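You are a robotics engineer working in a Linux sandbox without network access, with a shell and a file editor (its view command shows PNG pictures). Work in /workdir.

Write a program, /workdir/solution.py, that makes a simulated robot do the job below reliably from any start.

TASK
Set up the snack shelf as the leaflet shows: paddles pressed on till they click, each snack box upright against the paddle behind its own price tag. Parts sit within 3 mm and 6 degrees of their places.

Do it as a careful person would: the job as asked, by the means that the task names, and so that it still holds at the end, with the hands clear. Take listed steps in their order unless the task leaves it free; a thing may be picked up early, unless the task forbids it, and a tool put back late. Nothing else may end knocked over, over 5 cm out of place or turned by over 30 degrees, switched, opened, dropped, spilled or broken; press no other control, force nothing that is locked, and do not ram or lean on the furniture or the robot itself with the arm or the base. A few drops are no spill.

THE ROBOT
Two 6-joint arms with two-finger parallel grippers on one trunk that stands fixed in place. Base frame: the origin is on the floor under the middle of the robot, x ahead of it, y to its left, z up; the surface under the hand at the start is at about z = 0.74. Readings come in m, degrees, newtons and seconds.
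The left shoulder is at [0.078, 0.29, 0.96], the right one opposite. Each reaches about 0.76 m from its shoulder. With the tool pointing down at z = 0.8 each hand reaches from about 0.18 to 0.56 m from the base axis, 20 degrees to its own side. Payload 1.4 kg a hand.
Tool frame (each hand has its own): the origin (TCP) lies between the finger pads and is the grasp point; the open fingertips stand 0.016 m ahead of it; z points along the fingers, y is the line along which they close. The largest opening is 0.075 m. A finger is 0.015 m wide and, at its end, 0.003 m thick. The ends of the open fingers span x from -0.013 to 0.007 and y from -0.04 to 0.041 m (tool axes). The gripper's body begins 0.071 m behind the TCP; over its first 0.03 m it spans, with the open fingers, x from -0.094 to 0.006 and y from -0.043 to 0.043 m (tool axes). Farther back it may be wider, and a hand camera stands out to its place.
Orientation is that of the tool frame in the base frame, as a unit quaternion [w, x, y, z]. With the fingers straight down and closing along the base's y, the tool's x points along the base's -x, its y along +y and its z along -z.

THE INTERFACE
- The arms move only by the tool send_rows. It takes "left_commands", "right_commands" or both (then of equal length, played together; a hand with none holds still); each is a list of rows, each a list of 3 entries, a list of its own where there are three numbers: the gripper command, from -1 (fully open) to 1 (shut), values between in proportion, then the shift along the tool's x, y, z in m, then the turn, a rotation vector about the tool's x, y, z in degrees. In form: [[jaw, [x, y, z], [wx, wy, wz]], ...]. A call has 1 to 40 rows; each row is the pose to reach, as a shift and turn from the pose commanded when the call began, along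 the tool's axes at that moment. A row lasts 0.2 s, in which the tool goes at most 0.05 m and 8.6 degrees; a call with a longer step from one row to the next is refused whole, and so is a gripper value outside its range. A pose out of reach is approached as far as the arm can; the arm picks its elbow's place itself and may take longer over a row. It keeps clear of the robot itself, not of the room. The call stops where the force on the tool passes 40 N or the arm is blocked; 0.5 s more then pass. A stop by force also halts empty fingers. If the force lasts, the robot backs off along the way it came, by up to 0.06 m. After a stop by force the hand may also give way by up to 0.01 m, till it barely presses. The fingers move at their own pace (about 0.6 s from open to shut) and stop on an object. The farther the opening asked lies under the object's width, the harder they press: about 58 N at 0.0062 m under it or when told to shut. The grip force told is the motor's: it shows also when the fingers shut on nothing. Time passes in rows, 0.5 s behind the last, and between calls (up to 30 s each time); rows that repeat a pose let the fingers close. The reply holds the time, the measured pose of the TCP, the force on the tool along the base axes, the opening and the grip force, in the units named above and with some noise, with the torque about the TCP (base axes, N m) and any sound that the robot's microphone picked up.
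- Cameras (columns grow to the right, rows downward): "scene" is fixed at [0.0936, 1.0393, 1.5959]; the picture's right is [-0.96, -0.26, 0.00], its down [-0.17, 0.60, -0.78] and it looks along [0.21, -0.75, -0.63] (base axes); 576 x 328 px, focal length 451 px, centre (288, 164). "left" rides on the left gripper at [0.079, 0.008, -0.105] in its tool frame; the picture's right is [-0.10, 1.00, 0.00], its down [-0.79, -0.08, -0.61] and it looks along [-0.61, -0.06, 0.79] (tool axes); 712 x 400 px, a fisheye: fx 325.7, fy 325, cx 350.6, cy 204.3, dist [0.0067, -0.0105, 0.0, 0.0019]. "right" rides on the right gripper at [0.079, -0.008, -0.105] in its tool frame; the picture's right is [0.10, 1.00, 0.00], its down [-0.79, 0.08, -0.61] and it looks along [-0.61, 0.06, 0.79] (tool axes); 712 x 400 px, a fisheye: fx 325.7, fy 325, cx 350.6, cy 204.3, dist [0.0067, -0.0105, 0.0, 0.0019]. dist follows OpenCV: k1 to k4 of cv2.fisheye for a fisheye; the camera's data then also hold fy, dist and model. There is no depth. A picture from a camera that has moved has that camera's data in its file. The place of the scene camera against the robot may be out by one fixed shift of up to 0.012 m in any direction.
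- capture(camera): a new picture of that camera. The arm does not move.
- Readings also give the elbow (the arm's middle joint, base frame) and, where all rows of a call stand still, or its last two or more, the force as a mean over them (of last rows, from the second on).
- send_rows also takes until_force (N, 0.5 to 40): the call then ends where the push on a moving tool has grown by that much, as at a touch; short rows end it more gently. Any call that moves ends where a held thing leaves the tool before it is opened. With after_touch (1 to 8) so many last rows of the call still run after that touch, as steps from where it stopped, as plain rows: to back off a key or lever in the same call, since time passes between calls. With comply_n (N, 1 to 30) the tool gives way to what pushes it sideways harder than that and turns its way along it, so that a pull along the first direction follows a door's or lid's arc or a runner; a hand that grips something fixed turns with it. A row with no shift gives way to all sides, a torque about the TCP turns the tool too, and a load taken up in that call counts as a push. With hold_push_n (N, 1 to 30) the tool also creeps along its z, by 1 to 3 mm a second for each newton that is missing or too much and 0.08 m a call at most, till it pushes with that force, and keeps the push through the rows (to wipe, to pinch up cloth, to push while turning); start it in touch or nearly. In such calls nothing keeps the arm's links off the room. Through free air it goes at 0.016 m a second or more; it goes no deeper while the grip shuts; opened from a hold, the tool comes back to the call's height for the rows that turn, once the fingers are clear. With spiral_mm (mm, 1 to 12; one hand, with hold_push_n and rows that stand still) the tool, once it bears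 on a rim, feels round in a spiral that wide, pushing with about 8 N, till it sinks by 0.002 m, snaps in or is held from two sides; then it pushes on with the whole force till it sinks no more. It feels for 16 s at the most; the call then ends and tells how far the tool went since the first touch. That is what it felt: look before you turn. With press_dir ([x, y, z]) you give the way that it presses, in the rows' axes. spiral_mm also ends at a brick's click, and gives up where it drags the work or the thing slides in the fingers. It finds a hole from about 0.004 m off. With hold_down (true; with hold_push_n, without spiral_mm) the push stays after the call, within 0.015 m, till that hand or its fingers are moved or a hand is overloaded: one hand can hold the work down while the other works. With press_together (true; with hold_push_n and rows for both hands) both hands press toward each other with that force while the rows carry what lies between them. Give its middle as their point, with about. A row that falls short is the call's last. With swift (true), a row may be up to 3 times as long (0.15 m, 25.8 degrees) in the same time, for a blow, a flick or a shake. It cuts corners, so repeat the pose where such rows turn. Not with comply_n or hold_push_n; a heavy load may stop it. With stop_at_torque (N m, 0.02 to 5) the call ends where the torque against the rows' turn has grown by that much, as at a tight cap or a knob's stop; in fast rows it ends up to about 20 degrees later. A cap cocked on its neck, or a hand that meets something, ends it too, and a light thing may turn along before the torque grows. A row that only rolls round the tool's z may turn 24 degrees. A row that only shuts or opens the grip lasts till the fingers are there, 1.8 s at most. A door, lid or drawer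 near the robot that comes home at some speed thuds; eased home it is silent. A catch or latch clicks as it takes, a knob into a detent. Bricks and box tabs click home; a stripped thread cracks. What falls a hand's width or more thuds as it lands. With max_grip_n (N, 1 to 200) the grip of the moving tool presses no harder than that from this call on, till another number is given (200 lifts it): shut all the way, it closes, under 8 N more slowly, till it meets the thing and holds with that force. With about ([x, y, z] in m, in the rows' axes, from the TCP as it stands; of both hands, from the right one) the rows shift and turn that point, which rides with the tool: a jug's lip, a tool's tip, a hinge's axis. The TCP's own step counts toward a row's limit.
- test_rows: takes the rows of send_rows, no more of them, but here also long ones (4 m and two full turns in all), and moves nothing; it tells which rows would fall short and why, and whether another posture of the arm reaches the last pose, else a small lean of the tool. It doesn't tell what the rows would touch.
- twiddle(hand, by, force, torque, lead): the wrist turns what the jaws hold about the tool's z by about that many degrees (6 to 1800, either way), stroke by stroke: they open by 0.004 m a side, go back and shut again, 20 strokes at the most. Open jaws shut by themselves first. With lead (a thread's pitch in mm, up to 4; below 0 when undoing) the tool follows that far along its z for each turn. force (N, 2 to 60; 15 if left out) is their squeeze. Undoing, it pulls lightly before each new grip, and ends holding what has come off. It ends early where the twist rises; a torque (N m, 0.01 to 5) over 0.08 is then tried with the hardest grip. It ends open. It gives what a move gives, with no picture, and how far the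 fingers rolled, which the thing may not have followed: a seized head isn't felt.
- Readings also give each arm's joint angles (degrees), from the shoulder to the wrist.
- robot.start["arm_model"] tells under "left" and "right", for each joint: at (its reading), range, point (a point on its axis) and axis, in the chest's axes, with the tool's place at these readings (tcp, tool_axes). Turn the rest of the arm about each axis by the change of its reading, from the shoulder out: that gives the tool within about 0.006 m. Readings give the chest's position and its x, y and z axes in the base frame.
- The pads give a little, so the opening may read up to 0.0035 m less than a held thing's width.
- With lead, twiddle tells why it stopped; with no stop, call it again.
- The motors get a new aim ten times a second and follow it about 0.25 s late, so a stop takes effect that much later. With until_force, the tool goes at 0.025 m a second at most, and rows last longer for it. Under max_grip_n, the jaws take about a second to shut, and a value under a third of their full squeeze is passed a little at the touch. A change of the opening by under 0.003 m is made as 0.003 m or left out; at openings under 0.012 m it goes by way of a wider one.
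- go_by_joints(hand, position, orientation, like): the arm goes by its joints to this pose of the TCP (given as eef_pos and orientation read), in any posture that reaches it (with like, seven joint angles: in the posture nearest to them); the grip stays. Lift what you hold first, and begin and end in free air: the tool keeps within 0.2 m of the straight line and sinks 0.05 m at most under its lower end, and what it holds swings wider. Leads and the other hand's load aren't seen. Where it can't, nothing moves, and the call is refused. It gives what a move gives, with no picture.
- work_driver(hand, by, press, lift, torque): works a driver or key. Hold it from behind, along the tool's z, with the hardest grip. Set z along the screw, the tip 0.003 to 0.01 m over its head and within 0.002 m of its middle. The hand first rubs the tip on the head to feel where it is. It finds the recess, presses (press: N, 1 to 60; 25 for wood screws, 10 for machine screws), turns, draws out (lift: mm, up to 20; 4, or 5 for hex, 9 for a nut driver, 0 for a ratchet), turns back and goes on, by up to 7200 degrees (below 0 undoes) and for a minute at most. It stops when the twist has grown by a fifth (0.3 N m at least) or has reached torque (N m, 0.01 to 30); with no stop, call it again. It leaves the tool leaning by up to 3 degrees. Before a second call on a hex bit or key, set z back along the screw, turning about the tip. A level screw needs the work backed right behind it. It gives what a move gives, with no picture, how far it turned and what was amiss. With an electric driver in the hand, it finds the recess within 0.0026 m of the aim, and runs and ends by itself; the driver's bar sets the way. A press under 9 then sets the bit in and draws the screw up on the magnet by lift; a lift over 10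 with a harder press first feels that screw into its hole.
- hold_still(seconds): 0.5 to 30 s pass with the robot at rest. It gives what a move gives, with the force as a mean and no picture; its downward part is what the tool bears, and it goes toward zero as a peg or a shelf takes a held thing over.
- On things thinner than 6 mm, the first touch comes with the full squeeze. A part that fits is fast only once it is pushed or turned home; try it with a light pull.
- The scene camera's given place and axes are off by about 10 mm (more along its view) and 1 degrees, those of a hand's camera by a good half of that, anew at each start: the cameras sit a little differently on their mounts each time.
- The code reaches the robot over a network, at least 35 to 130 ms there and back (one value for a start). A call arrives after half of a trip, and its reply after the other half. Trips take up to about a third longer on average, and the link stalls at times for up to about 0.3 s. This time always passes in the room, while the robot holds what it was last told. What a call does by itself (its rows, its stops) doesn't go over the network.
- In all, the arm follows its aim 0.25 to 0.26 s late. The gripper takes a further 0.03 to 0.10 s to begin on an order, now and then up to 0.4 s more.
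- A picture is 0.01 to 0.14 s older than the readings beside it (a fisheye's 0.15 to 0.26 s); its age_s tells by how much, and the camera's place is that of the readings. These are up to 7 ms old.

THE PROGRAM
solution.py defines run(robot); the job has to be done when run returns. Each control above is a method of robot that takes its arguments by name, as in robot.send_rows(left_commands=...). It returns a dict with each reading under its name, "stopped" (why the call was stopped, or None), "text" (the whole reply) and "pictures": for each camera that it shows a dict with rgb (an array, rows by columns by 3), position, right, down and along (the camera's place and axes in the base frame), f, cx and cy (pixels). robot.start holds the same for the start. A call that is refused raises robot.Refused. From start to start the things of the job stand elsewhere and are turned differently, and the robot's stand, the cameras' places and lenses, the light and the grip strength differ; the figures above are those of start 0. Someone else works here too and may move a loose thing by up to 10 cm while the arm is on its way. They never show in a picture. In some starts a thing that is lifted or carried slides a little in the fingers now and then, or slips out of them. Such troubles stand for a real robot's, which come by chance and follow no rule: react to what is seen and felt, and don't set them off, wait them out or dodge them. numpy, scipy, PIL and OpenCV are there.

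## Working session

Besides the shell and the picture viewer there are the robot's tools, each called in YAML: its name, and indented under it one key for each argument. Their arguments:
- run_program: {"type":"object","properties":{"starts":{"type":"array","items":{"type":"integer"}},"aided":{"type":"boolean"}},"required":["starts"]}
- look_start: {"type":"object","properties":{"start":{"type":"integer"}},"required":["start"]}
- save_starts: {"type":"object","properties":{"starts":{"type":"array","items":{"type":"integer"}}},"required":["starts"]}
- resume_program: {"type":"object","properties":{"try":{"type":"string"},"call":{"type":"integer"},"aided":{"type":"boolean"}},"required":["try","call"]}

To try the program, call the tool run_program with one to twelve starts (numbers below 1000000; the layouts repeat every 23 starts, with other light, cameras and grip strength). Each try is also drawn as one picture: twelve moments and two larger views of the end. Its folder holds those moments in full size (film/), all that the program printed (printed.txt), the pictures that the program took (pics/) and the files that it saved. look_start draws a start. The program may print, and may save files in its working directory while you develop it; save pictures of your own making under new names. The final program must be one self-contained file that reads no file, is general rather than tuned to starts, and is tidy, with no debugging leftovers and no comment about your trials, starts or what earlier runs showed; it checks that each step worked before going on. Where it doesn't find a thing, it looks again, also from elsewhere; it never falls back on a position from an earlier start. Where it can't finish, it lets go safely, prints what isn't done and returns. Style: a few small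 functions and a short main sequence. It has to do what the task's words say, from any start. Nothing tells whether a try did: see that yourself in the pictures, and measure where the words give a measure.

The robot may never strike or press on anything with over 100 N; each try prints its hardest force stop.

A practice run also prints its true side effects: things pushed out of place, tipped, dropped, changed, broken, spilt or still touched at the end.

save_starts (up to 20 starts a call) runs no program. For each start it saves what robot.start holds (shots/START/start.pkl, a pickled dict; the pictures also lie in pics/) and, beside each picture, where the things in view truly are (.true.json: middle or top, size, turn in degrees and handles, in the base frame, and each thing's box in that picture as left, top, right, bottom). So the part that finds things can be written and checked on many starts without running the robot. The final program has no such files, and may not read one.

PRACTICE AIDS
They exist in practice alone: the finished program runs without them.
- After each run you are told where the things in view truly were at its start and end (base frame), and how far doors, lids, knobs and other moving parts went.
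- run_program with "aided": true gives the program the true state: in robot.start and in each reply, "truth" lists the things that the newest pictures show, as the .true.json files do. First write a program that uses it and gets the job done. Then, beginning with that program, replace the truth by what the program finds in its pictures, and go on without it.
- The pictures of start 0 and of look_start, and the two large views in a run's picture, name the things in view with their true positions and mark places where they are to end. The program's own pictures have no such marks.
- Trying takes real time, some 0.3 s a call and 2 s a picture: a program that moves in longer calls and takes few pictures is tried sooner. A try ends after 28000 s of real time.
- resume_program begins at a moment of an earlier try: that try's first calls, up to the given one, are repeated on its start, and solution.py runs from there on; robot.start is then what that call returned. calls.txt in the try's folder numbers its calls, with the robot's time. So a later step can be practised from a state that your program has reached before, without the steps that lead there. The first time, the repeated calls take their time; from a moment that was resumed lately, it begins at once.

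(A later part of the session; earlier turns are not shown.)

View /workdir/v/a.png

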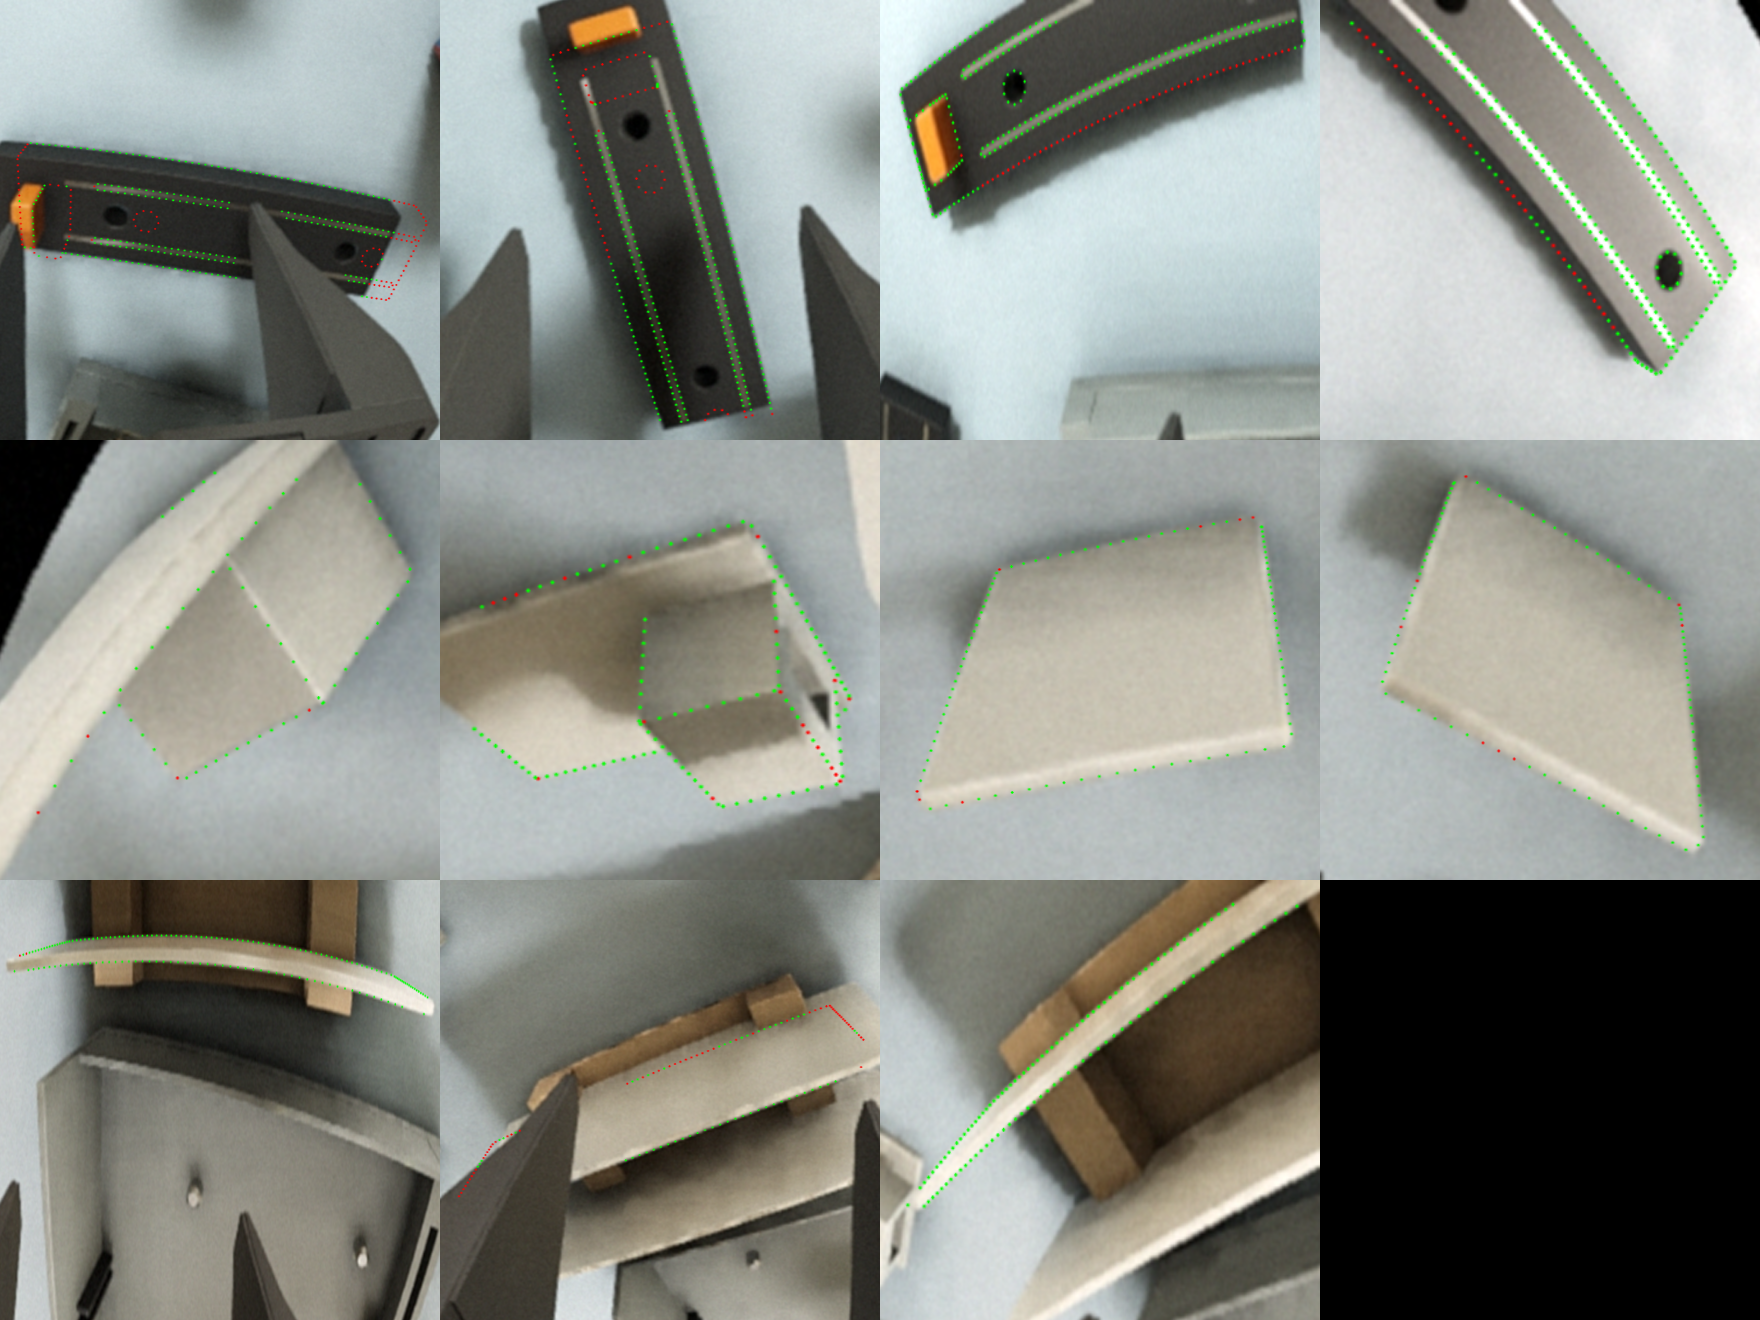

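```bash
cd /workdir; ls; ls dev runs
```

```text
dev
pics
runs
shots
solution.py
start0
tab.py
v
dev:
006_start0.cams
006_start0.cams2
006_start16.cams
006_start16.cams2
__pycache__
ba0.py
cam.py
dims.py
fing.py
fit.py
kerr.py
kin.pkl
kin.py
mdl.py
mot.py
sh.pkl
shp.py
t1.py
t10.py
t11.py
t12.py
t2.py
t3.py
t4.py
t5.py
t6.py
t7.py
t8.py
t9.py
vw.py

runs:
002_start1
004_start0
005_start0
006_start0
006_start16
007_start0
```

```bash
cd /workdir/dev; cat kin.py mot.py cam.py
```

```text
import numpy as np
from scipy.spatial.transform import Rotation as Rot
def rv(v): return Rot.from_rotvec(v).as_matrix()
def T(R=None,p=None):
    M=np.eye(4)
    if R is not None: M[:3,:3]=R
    if p is not None: M[:3,3]=p
    return M
def Rx(a): return rv([np.radians(a),0,0])
def Ry(a): return rv([0,np.radians(a),0])
def Rz(a): return rv([0,0,np.radians(a)])
DOWN=np.diag([-1.,1,-1])
def ori(yaw=0,pitch=0,roll=0): return Rz(yaw)@Ry(-pitch)@DOWN@Rz(roll)
SIDE={'left':1,'right':-1}
LO=np.array([-148,-88,2,-88,2,-118.])+5; HI=np.array([173,118,175,88,178,118.])-5
def ik(h,M):
    """joint angles (6), margin"""
    s=SIDE[h]; R=M[...,:3,:3]; x,z=R[...,0],R[...,2]
    W=M[...,:3,3]-.1663*z-.044*x-np.array([.06,.3*s,.96])
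    az=np.arctan2(W[...,1],W[...,0]); c,sn=np.cos(az),np.sin(az); o=0*c
    u=np.stack([c,sn,o],-1); n=np.stack([-sn,c,o],-1)
    zu,zn=(z*u).sum(-1),(z*n).sum(-1)
    phi=np.arctan2(zu,z[...,2])%(2*np.pi)
    q6=np.arcsin(np.clip(zn,-1,1))
    a6=-u*np.cos(phi)[...,None]+np.array([0,0,1.])*np.sin(phi)[...,None]
    y0=np.cross(z,-a6)
    q7=np.arctan2((x*y0).sum(-1),-(x*a6).sum(-1))
    r=np.hypot(W[...,0],W[...,1])-.02-.074*np.sin(phi); hh=W[...,2]-.074*np.cos(phi)
    l1,l2,off=.264,np.hypot(.245,.06),np.arctan2(.06,.245)
    ce=(r*r+hh*hh-l1*l1-l2*l2)/(2*l1*l2); e=np.arccos(np.clip(ce,-1,1))
    q2=np.arctan2(r,hh)-np.arctan2(l2*np.sin(e),l1+l2*np.cos(e)); q4=e+off
    q=np.degrees(np.stack([-s*az,q2,q4,phi-q2-q4,np.pi/2+s*q6,-s*q7],-1))
    m=np.minimum(np.minimum(q-LO,HI-q).min(-1),np.where(ce>1,-(ce-1)*200-10,np.degrees(e)-10))
    return q,m
def fk(h,q):
    s=SIDE[h]
    M=T(Rz(-s*q[0]),[.06,.3*s,.96])@T(Ry(q[1]),[.02,0,0])@T(Ry(q[2]-90),[0,0,.264])@T(Ry(q[3]-90),[.245,0,.06])@T(Rx(s*(q[4]-90)),[0,0,-.074])@T(Rz(s*q[5]))
    return M@T(DOWN,[-.044,0,-.1663])
def pose(r,h):
    w,x,y,z=r[h+'_orientation']
    return T(Rot.from_quat([x,y,z,w]).as_matrix(),r[h+'_eef_pos'])
def joints(r,h): return np.delete(r[h+'_joint angles'],2)
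if __name__=='__main__':
    import pickle
    np.set_printoptions(precision=4,suppress=True)
    for h in SIDE:
        s=pickle.load(open('shots/0/start.pkl','rb'))
        print(ik(h,pose(s,h)),joints(s,h)); print(fk(h,joints(s,h))-pose(s,h))
        q=np.array([20,30,70,40,60,-50.]); print(ik(h,fk(h,q)))
import numpy as np, pickle
from kin import *
inv=np.linalg.inv
def delta(A,B):
    D=inv(A)@B
    return D[:3,3],Rot.from_matrix(D[:3,:3]).as_rotvec(degrees=True)
CAM={'left':(np.array([.079,.008,-.105]),np.array([-.61,-.06,.79])),'right':(np.array([.079,-.008,-.105]),np.array([-.61,.06,.79]))}
LOG=[]
class Arm:
    def __init__(s,robot,h):
        s.r=robot; s.h=h; s.cmd=pose(robot.start,h); s.jaw=-1; s.last=robot.start
    def send(s,Ms,**kw):
        rows=[]
        for M in Ms:
            d,w=delta(s.cmd,M); rows.append([s.jaw,d.tolist(),w.tolist()])
        r=s.r.send_rows(**{s.h+'_commands':rows},**kw); s.cmd=Ms[-1]; s.last=r
        return r
    def go(s,M,quiet=False,**kw):
        q0,_=ik(s.h,s.cmd); q1,m=ik(s.h,M)
        if m<0: print('UNREACHABLE',M[:3,3],q1); return None
        n=1
        while True:
            Ms=[fk(s.h,q0+(q1-q0)*k/n) for k in range(1,n)]+[M]
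            if all(np.linalg.norm(d)<.045 and np.linalg.norm(w)<8.3 for d,w in map(delta,[s.cmd]+Ms,Ms)): break
            n+=1
        r=s.send(Ms+[M],**kw)
        P=pose(r,s.h)
        if not quiet: print(s.h,'go',M[:3,3].round(3),'err',((P-M)[:3,3]*1000).round(1),'dq',(joints(r,s.h)-q1).round(1),r['stopped'],r[s.h+'_wrist_force'])
        return r
    def shot(s,tag=''):
        r=s.r.capture(camera=s.h)
        LOG.append(dict(h=s.h,tag=tag,pic=r['pictures'][s.h],tool=pose(s.last,s.h),q=joints(s.last,s.h),cmd=s.cmd,gap=s.last[s.h+'_finger_gap'],truth=r.get('truth')))
        return r
    def aim(s,pt,dist,yaw,pitch):
        R=ori(yaw,pitch); c,a=CAM[s.h]
        a=a+np.array([.79,.08*SIDE[s.h],.61])*-0.0
        return T(R,np.array(pt)-R@(c+a*dist))
def dump(): pickle.dump(LOG,open('log.pkl','wb'))
import numpy as np
from kin import *
inv=np.linalg.inv
F=np.array([325.7,325.]);C=np.array([350.6,204.3]);K=np.array([.0067,-.0105,0,.0019])
def campose(p):
    R=np.c_[p['right'],p['down'],p['along']]; u,_,v=np.linalg.svd(R)
    return T(u@v,p['position'])
def proj(X,F=F,C=C,K=K):
    r=np.hypot(X[...,0],X[...,1])+1e-12; t=np.arctan2(r,X[...,2]); t2=t*t
    d=t*(1+t2*(K[0]+t2*(K[1]+t2*(K[2]+t2*K[3]))))
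    return X[...,:2]*(d/r)[...,None]*F+C
def ray(uv):
    m=(np.asarray(uv,float)-C)/F; d=np.linalg.norm(m,axis=-1)+1e-12; t=d.copy()
    for _ in range(5):
        t2=t*t; t=d/(1+t2*(K[0]+t2*(K[1]+t2*(K[2]+t2*K[3]))))
    return np.concatenate([m*(np.sin(t)/d)[...,None],np.cos(t)[...,None]],-1)
def app(M,X): return X@M[:3,:3].T+M[:3,3]
def ex(v): return T(rv(v[3:6]),v[:3])
def lg(M): return np.r_[M[:3,3],Rot.from_matrix(M[:3,:3]).as_rotvec()]
```

```bash
cd /workdir/dev; cat fit.py shp.py
```

```text
import cv2, numpy as np, itertools
from cam import *
def loop(pts): return [(pts[i-1],pts[i]) for i in range(len(pts))]
def rectz(x0,x1,y0,y1,z): return loop([(x0,y0,z),(x1,y0,z),(x1,y1,z),(x0,y1,z)])
def recty(x0,x1,y,z0,z1): return loop([(x0,y,z0),(x1,y,z0),(x1,y,z1),(x0,y,z1)])
def boxe(x0,x1,y0,y1,z0,z1): return rectz(x0,x1,y0,y1,z0)+rectz(x0,x1,y0,y1,z1)+[((x,y,z0),(x,y,z1)) for x in (x0,x1) for y in (y0,y1)]
def ring(x,y,z,r,n=10): return loop([(x+r*np.cos(a),y+r*np.sin(a),z) for a in np.arange(n)*2*np.pi/n])
def sample(E,step=3.):
    E=np.array(E,float); n=np.maximum(1,(np.linalg.norm(E[:,1]-E[:,0],axis=1)/step).astype(int))
    return np.repeat(np.arange(len(E)),n),np.concatenate([(np.arange(k)+.5)/k for k in n])
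def points(E,i,t):
    E=np.array(E,float)*1e-3; D=E[i,1]-E[i,0]
    return E[i,0]+D*t[:,None],D/np.linalg.norm(D,axis=1)[:,None]
def hidden(X,eye,boxes,shrink=.0003):
    B=np.array(boxes,float).reshape(-1,3,2)*1e-3; lo,hi=B[:,:,0]+shrink,B[:,:,1]-shrink
    d=1/((eye-X)[:,None]+1e-12); a,b=(lo-X[:,None])*d,(hi-X[:,None])*d
    t0,t1=np.minimum(a,b).max(-1),np.maximum(a,b).min(-1)
    return ((t0<t1)&(t1>0)&(t0<1)).any(1)
def handmask(Cm,gap,grow=13):
    m=np.full((400,712),255,np.uint8); yy,xx=np.mgrid[:400,:712]
    m[np.hypot(xx-C[0],yy-C[1])>345]=0
    for s in (-1,1):
        g=gap*500
        P=np.array([(x,s*(g+y),z) for x,y,z in [(7,0,17),(7,3,17),(-2,0,17),(7,0,-57),(7,25,-57),(7,18,-35),(-58,0,-57),(-58,25,-57)]])
        for Q in (P,np.array(list(itertools.product((-60,8),(-g-25,g+25),(-56,-70))))):
            Q=(Q[:,None,None]+(Q[None,:,None]-Q[:,None,None])*np.linspace(0,1,4)[:,None]).reshape(-1,3)
            cv2.fillConvexPoly(m,cv2.convexHull(proj(app(inv(Cm),Q*1e-3)).astype(np.int32)),0)
    m[:2]=m[-2:]=0
    return cv2.erode(m,np.ones((grow,grow)))>0
class Pic:
    def __init__(s,l):
        s.l=l; s.rgb=l['pic']['rgb']; s.nom=campose(l['pic']); s.cam=s.nom.copy(); s.mount=inv(l['tool'])@s.nom
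        s.free=handmask(s.mount,l['gap']); s.im=cv2.GaussianBlur(s.rgb.astype(np.float32),(0,0),.6); s.g={}
    def grad(s,b):
        if b not in s.g:
            im=np.log(cv2.GaussianBlur(s.im,(0,0),.8)+25)
            gx,gy=cv2.Sobel(im,-1,1,0,scale=1/8),cv2.Sobel(im,-1,0,1,scale=1/8)
            a,c,e=(gx*gx).mean(2),(gy*gy).mean(2),(gx*gy).mean(2); m=np.sqrt(a+c)+1e-6
            k=np.clip(m-.004,0,None); k=k/(k+.02)/m**2*s.free
            s.g[b]=cv2.GaussianBlur(np.dstack([(a-c)*k,2*e*k]),(0,0),b)*max(1,b/1.5)
        return s.g[b]
    def inside(s,uv):
        u=np.round(uv).astype(int); return s.free[u[...,1].clip(0,399),u[...,0].clip(0,711)]
def pn(M,X,D):
    Xc=X@np.swapaxes(M[...,:3,:3],-1,-2)+M[...,None,:3,3]; uv=proj(Xc); t=proj(Xc+D@np.swapaxes(M[...,:3,:3],-1,-2)*1e-4)-uv
    t/=np.linalg.norm(t,axis=-1)[...,None]+1e-12
    return uv,np.stack([-t[...,1],t[...,0]],-1)
def score(p,M,X,D,b):
    uv,n=pn(M,X,D); u=np.round(uv).astype(int); g=p.grad(b)[u[...,1].clip(0,399),u[...,0].clip(0,711)]
    return (g[...,0]*(n[...,0]**2-n[...,1]**2)+g[...,1]*2*n[...,0]*n[...,1]).mean(-1)
def match(p,uv,n,sig,thr=2.):
    R=int(2.5*sig+2.5); o=np.arange(-2*R,2*R+1)*.5; t=np.c_[n[:,1],-n[:,0]]
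    pr=0
    for k in (-1.5,0,1.5):
        q=(uv[:,None]+n[:,None]*o[:,None]+t[:,None]*k).astype(np.float32)
        pr=pr+cv2.remap(p.im,q[...,0],q[...,1],cv2.INTER_CUBIC)/3
    g=np.sqrt(((pr[:,2:]-pr[:,:-2])**2).mean(-1)); o=o[1:-1]
    a,b,c=g[:,:-2],g[:,1:-1],g[:,2:]; o=o[1:-1]
    w=((b>=a)&(b>c))*np.clip(b-thr,0,None); w=w/(w+4)
    k=(w*np.exp(-.5*(o/sig)**2)).argmax(1); i=np.arange(len(k))
    a,b,c=a[i,k],b[i,k],c[i,k]
    return o[k]+.25*(a-c)/np.minimum(a-2*b+c,-1e-6),w[i,k]
def exb(V):
    M=np.tile(np.eye(4),(len(V),1,1)); M[:,:3,:3]=rv(V[:,3:]); M[:,:3,3]=V[:,:3]; return M
def draw(p,uvs,f=2,crop=None,g=1):
    im=cv2.resize((255*(p.rgb/255.)**g).astype(np.uint8),None,fx=f,fy=f,interpolation=cv2.INTER_CUBIC)
    for uv,c in zip(uvs,itertools.cycle([(255,0,0),(0,255,0),(0,0,255),(255,0,255)])):
        for u in uv: cv2.circle(im,tuple(np.round((u+.5)*f*16-8).astype(int).tolist()),12,c,-1,cv2.LINE_AA,4)
    return im if crop is None else im[crop[1]*f:crop[3]*f,crop[0]*f:crop[2]*f]
from fit import *
def prism(poly,lo,hi,axis=2,dark=0,crease=.5,r=.7):
    """edges of a prism: rows of p0,p1,n1,n2,(dark,crease,r)"""
    P=np.array(poly,float); t=np.roll(P,-1,0)-P; N=np.c_[t[:,1],-t[:,0]]/np.linalg.norm(t,axis=1)[:,None]
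    up=lambda p,h: np.insert(p,axis,h); E=[]; k=(dark,crease,r)
    for i in range(len(P)):
        E+=[(up(P[i],h),up(P[i]+t[i],h),up(N[i],0),up([0,0],s),k) for h,s in ((lo,-1),(hi,1))]
        E+=[(up(P[i],lo),up(P[i],hi),up(N[i],0),up(N[i-1],0),k)]
    return E
def rect(a0,a1,b0,b1): return [(a0,b0),(a1,b0),(a1,b1),(a0,b1)]
def circ(a,b,r,n=10): return [(a+r*np.cos(t),b+r*np.sin(t)) for t in np.arange(n)*2*np.pi/n]
def block(b,**k): return prism(rect(*b[:4]),*b[4:],**k)
def mark(poly,h,axis=2,side=1,dark=1):
    return [(a,b,n,np.eye(3)[axis]*side,(dark,-1,0)) for a,b,n,_,_ in prism(poly,h,h,axis)[::3]]
class Shape:
    def __init__(s,boxes,edges,step=2.5,like=None):
        s.B=np.array(boxes,float).reshape(-1,3,2)*1e-3; E=np.array(edges,float)
        s.it=like.it if like else sample(E[:,:2],step); i,t=s.it
        s.X,s.D=points(E[:,:2],i,t); s.n1,s.n2=E[i,2],E[i,3]; s.dark,s.crease,s.r=E[i,4].T; s.r=s.r*1e-3
        if like: s.keep=like.keep; return
        a,b,c=[s.holds(s.X+d*2e-4) for d in (s.n1-s.n2,s.n2-s.n1,s.n1+s.n2)]
        s.keep=(s.crease<0)|~((a|b)&~c|a&b)
    def holds(s,X): return ((X[:,None]>s.B[:,:,0])&(X[:,None]<s.B[:,:,1])).all(-1).any(-1)
    def view(s,eye,sel=None):
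        """edge points, outward directions, weights, polarity"""
        v=eye-s.X; f1,f2=(v*s.n1).sum(1),(v*s.n2).sum(1); dist=np.linalg.norm(v,axis=1)
        m=np.cross(s.D,v); m/=np.linalg.norm(m,axis=1)[:,None]+1e-12
        paint=s.crease<0; out=np.where(paint[:,None],s.n1,s.n1+s.n2); m*=np.sign((m*out).sum(1))[:,None]
        sil=(f1*f2<0)&~paint
        w=np.where(paint,f2>.25*dist,np.where(sil,1,(f1>0)*s.crease))*s.keep
        X=s.X+s.r[:,None]*np.where(sil[:,None],m-out,-.3*out)
        return X,m,w,s.dark*(sil|paint)
def hid(X,eye,B): return hidden(X,eye,B.reshape(-1,6)*1e3)
def matchp(p,uv,n,sig,dark,thr=2.):
    R=int(2.5*sig+2.5); o=np.arange(-2*R,2*R+1)*.5; t=np.c_[n[:,1],-n[:,0]]
    pr=0
    for k in (-1.5,0,1.5):
        q=(uv[:,None]+n[:,None]*o[:,None]+t[:,None]*k).astype(np.float32)
        pr=pr+cv2.remap(p.im,q[...,0],q[...,1],cv2.INTER_CUBIC)/3
    d=pr[:,2:]-pr[:,:-2]; g=np.sqrt((d**2).mean(-1))*(d.mean(-1)*dark[:,None]>=0); o=o[2:-2]
    a,b,c=g[:,:-2],g[:,1:-1],g[:,2:]
    w=((b>=a)&(b>c))*np.clip(b-thr,0,None); w=w/(w+6)
    k=(w*np.exp(-.5*(o/sig)**2)).argmax(1); i=np.arange(len(k))
    a,b,c=a[i,k],b[i,k],c[i,k]
    return o[k]+.25*(a-c)/np.minimum(a-2*b+c,-1e-6),w[i,k]
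def seen(p,O,S,others=()):
    M=inv(p.cam)@O; eye=inv(M)[:3,3]; X,m,w,dark=S.view(eye); uv=proj(app(M,X))
    i=np.nonzero((w>0)&p.inside(uv))[0]; i=i[~hid(S.X[i],eye,S.B)]
    for O2,S2 in others:
        A=inv(O2)@O; i=i[~hid(app(A,X[i]),app(A,eye),S2.B)]
    t=proj(app(M,X[i]+S.D[i]*1e-4))-uv[i]; L=np.linalg.norm(t,axis=1); n=np.c_[-t[:,1],t[:,0]]/L[:,None]
    n*=np.sign(((proj(app(M,X[i]+m[i]*1e-4))-uv[i])*n).sum(1))[:,None]
    return i,X[i],uv[i],n,w[i]*np.minimum(1,L*10*2.5/4),dark[i]
def jac(M,X,uv,n): return np.stack([((proj(app(M@ex(e),X))-uv)*n).sum(1)/1e-5 for e in np.eye(6)*1e-5],1)
def refine(p,O,S,sigs=(3,2,1.5,1,1),others=(),move='cam',dof=range(6)):
    dof=list(dof)
    for sig in sigs:
        i,X,uv,n,w0,dark=seen(p,O,S,others)
        if len(i)<10: return 0,0,O
        r,w=matchp(p,uv,n,sig,dark); w=w*w0; J=jac(inv(p.cam)@O,X,uv,n)[:,dof]; x=np.zeros(len(dof))
        for _ in range(5):
            ww=w/(1+((r-J@x)/(.7*sig))**2)**2; H=J.T@(J*ww[:,None]); x=np.linalg.solve(H+np.eye(len(dof))*1e3,J.T@(ww*r))
        y=np.zeros(6); y[dof]=x
        if move=='cam': p.cam=O@inv(ex(y))@inv(O)@p.cam
        else: O=O@ex(y)
    p.H=H
    return ww.sum()/w0.sum(),len(i),O
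def acquire(p,O,S,sp=.012,sr=.05,rng=np.random.default_rng(0)):
    piv=p.l['tool'][:3,3]
    for b,k in ((8,1),(5,.6),(3,.35),(2,.2),(1,.1)):
        if sp<.005 and b>3: continue
        i,X,uv,n,w,_=seen(p,O,S); j=rng.permutation(len(i))[:300]; mu=np.zeros(6); Cv=np.diag(np.r_[[sp]*3,[sr]*3]**2*k*k)
        for it in range(4):
            V=rng.multivariate_normal(mu,Cv,200); Cs=T(p=piv)@exb(V)@T(p=-piv)@p.cam
            sc=score(p,inv(Cs)@O,X[j],S.D[i[j]],b); e=V[np.argsort(-sc)[:25]]; mu=e.mean(0); Cv=np.cov(e.T)*1.3
        p.cam=T(p=piv)@ex(mu)@T(p=-piv)@p.cam
def fitdims(model,d,items,fixed=(),sigs=(2,1.5,1,1,1),move='cam',dof=range(6),intr=False):
    keys=[k for k in d if k not in fixed]; dof=list(dof)
    for sig in sigs:
        S=Shape(*model(d)); Sd=[Shape(*model({**d,k:d[k]+.01}),like=S) for k in keys]; rows=[]
        for item in items:
            p,O=item[:2]; M=inv(p.cam)@O; eye=inv(M)[:3,3]; i,X,uv,n,w0,dark=seen(p,O,S,item[2] if len(item)>2 else ()); r,w=matchp(p,uv,n,sig,dark)
            Jd=np.stack([np.clip(((proj(app(M,s.view(eye)[0][i]))-uv)*n).sum(1)/.01,-8,8) for s in Sd],1)
            if intr: m=(uv-C); rr=(m*m).sum(1)/325**2; mn=(m*n).sum(1); Jd=np.c_[Jd,mn*.01,n,mn*rr*.01]
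            rows.append([jac(M,X,uv,n)[:,dof],Jd,r,w*w0,r.copy()])
        nk=rows[0][1].shape[1]
        for _ in range(4):
            H=np.eye(nk)*.5; b=np.zeros(nk); st=[]
            for J,Jd,r,w,e in rows:
                ww=w/(1+(e/(.7*sig))**2)**2; A=inv(J.T@(J*ww[:,None])+np.eye(len(dof))*1e3); Bm=J.T@(Jd*ww[:,None]); g=J.T@(ww*r)
                H+=Jd.T@(Jd*ww[:,None])-Bm.T@A@Bm; b+=Jd.T@(ww*r)-Bm.T@A@g; st.append((A,Bm,g))
            xd=np.linalg.solve(H,b); xs=[A@(g-Bm@xd) for A,Bm,g in st]
            for row,x in zip(rows,xs): row[4]=row[2]-row[0]@x-row[1]@xd
        if intr: print('intr f%,cx,cy,k1%',xd[-4:]); return
        for k,x in zip(keys,xd): d[k]=round(float(d[k]+x),2)
        for item,x in zip(items,xs):
            y=np.zeros(6); y[dof]=x
            if move=='cam': item[0].cam=item[1]@inv(ex(y))@inv(item[1])@item[0].cam
            else: item[1]=item[1]@ex(y)
    e=np.concatenate([r[4] for r in rows]); w=np.concatenate([r[3] for r in rows])
    print(d,'mad',np.median(abs(e[w>.2])).round(3),'inl',(w/(1+(e/.7)**2)**2).sum().round())
    return d
def show(S,p,O,f=2,crop=None,g=1,others=()):
    i,X,uv,n,w0,dark=seen(p,O,S,others); r,w=matchp(p,uv,n,1,dark); ok=(w>.15)&(abs(r)<.8)
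    if crop=='auto':
        c=((uv.min(0)+uv.max(0))/2).astype(int); h=int(np.ptp(uv,axis=0).max()/2+12); crop=(max(c[0]-h,0),max(c[1]-h,0),c[0]+h,c[1]+h); f=max(2,int(230/h))
    return draw(p,[uv[~ok],uv[ok]],f,crop,g)
def truthpose(t): return T(Rz(t['yaw']),np.array(t['centre'])*[1,1,0]+[0,0,t['foot_top_z'][0]])
SH=dict(W=136.85,Y0=-94,Y1=93.8,H=70,P=90,sw=25.64,s0=-89.53,s1=-84.53,zr=30,yr=-79.8,zs=39.9,zf=12.5,ws=133.8,wy=89.6,gi=2.25,go=5.22,gy=82.7,gz=49,fy=-72.4,fz=33.4,lw=12.1,l0=11.9,l1=26.9,r=.5,pr=4.2,pz=15,yf=-57,yb=35,zb=2.4)
def shelf(d):
    g=type('D',(),d); W,P=g.W,g.P
    B=[(-W,W,g.Y0,g.Y1,g.zb,g.zf),(-W,W,g.Y0,g.yr,g.zb,g.zr),(-W,W,g.wy,g.Y1,g.zb,g.H),(-W,-g.ws,g.yr,g.wy,g.zb,g.zs),(g.ws,W,g.yr,g.wy,g.zb,g.zs)]
    E=sum((block(b,crease=0,r=g.r) for b in B),[])
    for x in (-P/2,P/2):
        for b in ((x-g.go,x+g.go,g.gy,g.wy,g.zf,g.gz),(x-g.go,x+g.go,g.yr,g.fy,g.zf,g.fz)):
            B+=[b]; E+=[e for e in block(b,dark=1,crease=0,r=0) if e[0][0]==e[1][0]]
    for x in (-P,0,P):
        E+=mark(rect(x-g.sw,x+g.sw,g.s0,g.s1),g.zr)+mark(rect(x-g.lw,x+g.lw,g.l0,g.l1),g.Y0,1,-1,-1)
        for y in (g.yf,g.yb): E+=prism(circ(x,y,g.pr,8),g.zf,g.pz,crease=0,r=0)
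    return B,E
def G(d): return type('D',(),d)
TR=dict(w=21,y0=-80,y1=80,h=12,tw=10,t0=62,t1=70,H=30,r=.6,hr=4.6,hf=-62,hb=30,l0=11,l1=13,ly0=-78,ly1=50,rt=1)
def track(d):
    g=G(d); B=[(-g.w,g.w,g.y0,g.y1,0,g.h),(-g.tw,g.tw,g.t0,g.t1,g.h-1,g.H)]
    E=block(B[0],r=g.r,dark=1,crease=0)+block((*B[1][:4],g.h,g.H),r=g.rt,crease=0)
    for y in (g.hf,g.hb): E+=mark(circ(0,y,g.hr,10),g.h)
    E+=mark(rect(g.l0,g.l1,g.ly0,g.ly1),g.h,dark=-1)+mark(rect(-g.l1,-g.l0,g.ly0,g.ly1),g.h,dark=-1)
    return B,E
PA=dict(w=27,y0=-13,y1=-9,H=75,sw=15,y2=13,sh=24,r=.7,z0=0,zs=0)
def paddle(d):
    g=G(d); B=[(-g.w,g.w,g.y0,g.y1,g.z0,g.H),(-g.sw,g.sw,g.y1-1,g.y2,g.zs,g.sh)]
    return B,block(B[0],r=g.r,crease=0)+block(B[1],r=g.r,crease=.5)
DV=dict(t=1.5,l=84,H=62,rf=14,rb=14,r=.5,z0=0)
def divider(d):
    g=G(d); a=np.radians([0,30,60,90])
    P=[(-g.l,g.z0),(g.l,g.z0)]+[(g.l-g.rb+g.rb*np.cos(t),g.H-g.rb+g.rb*np.sin(t)) for t in a]+[(-g.l+g.rf-g.rf*np.sin(t),g.H-g.rf+g.rf*np.cos(t)) for t in a]
    return [(-g.t,g.t,-g.l,g.l,0,g.H-4),(-g.t,g.t,-g.l+8,g.l-8,0,g.H)],prism(P,-g.t,g.t,0,crease=0,r=g.r)
def plain(d):
    g=G(d); b=(-g.w,g.w,-g.d,g.d,0,g.H); return [b],block(b,r=g.r,crease=g.c)
TG=dict(w=25,d=2,H=34,r=.5,c=0); BX=dict(w=33,d=18,H=95,r=.7,c=.5); KB=dict(w=34,d=48,H=14,r=1,c=.5)
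```

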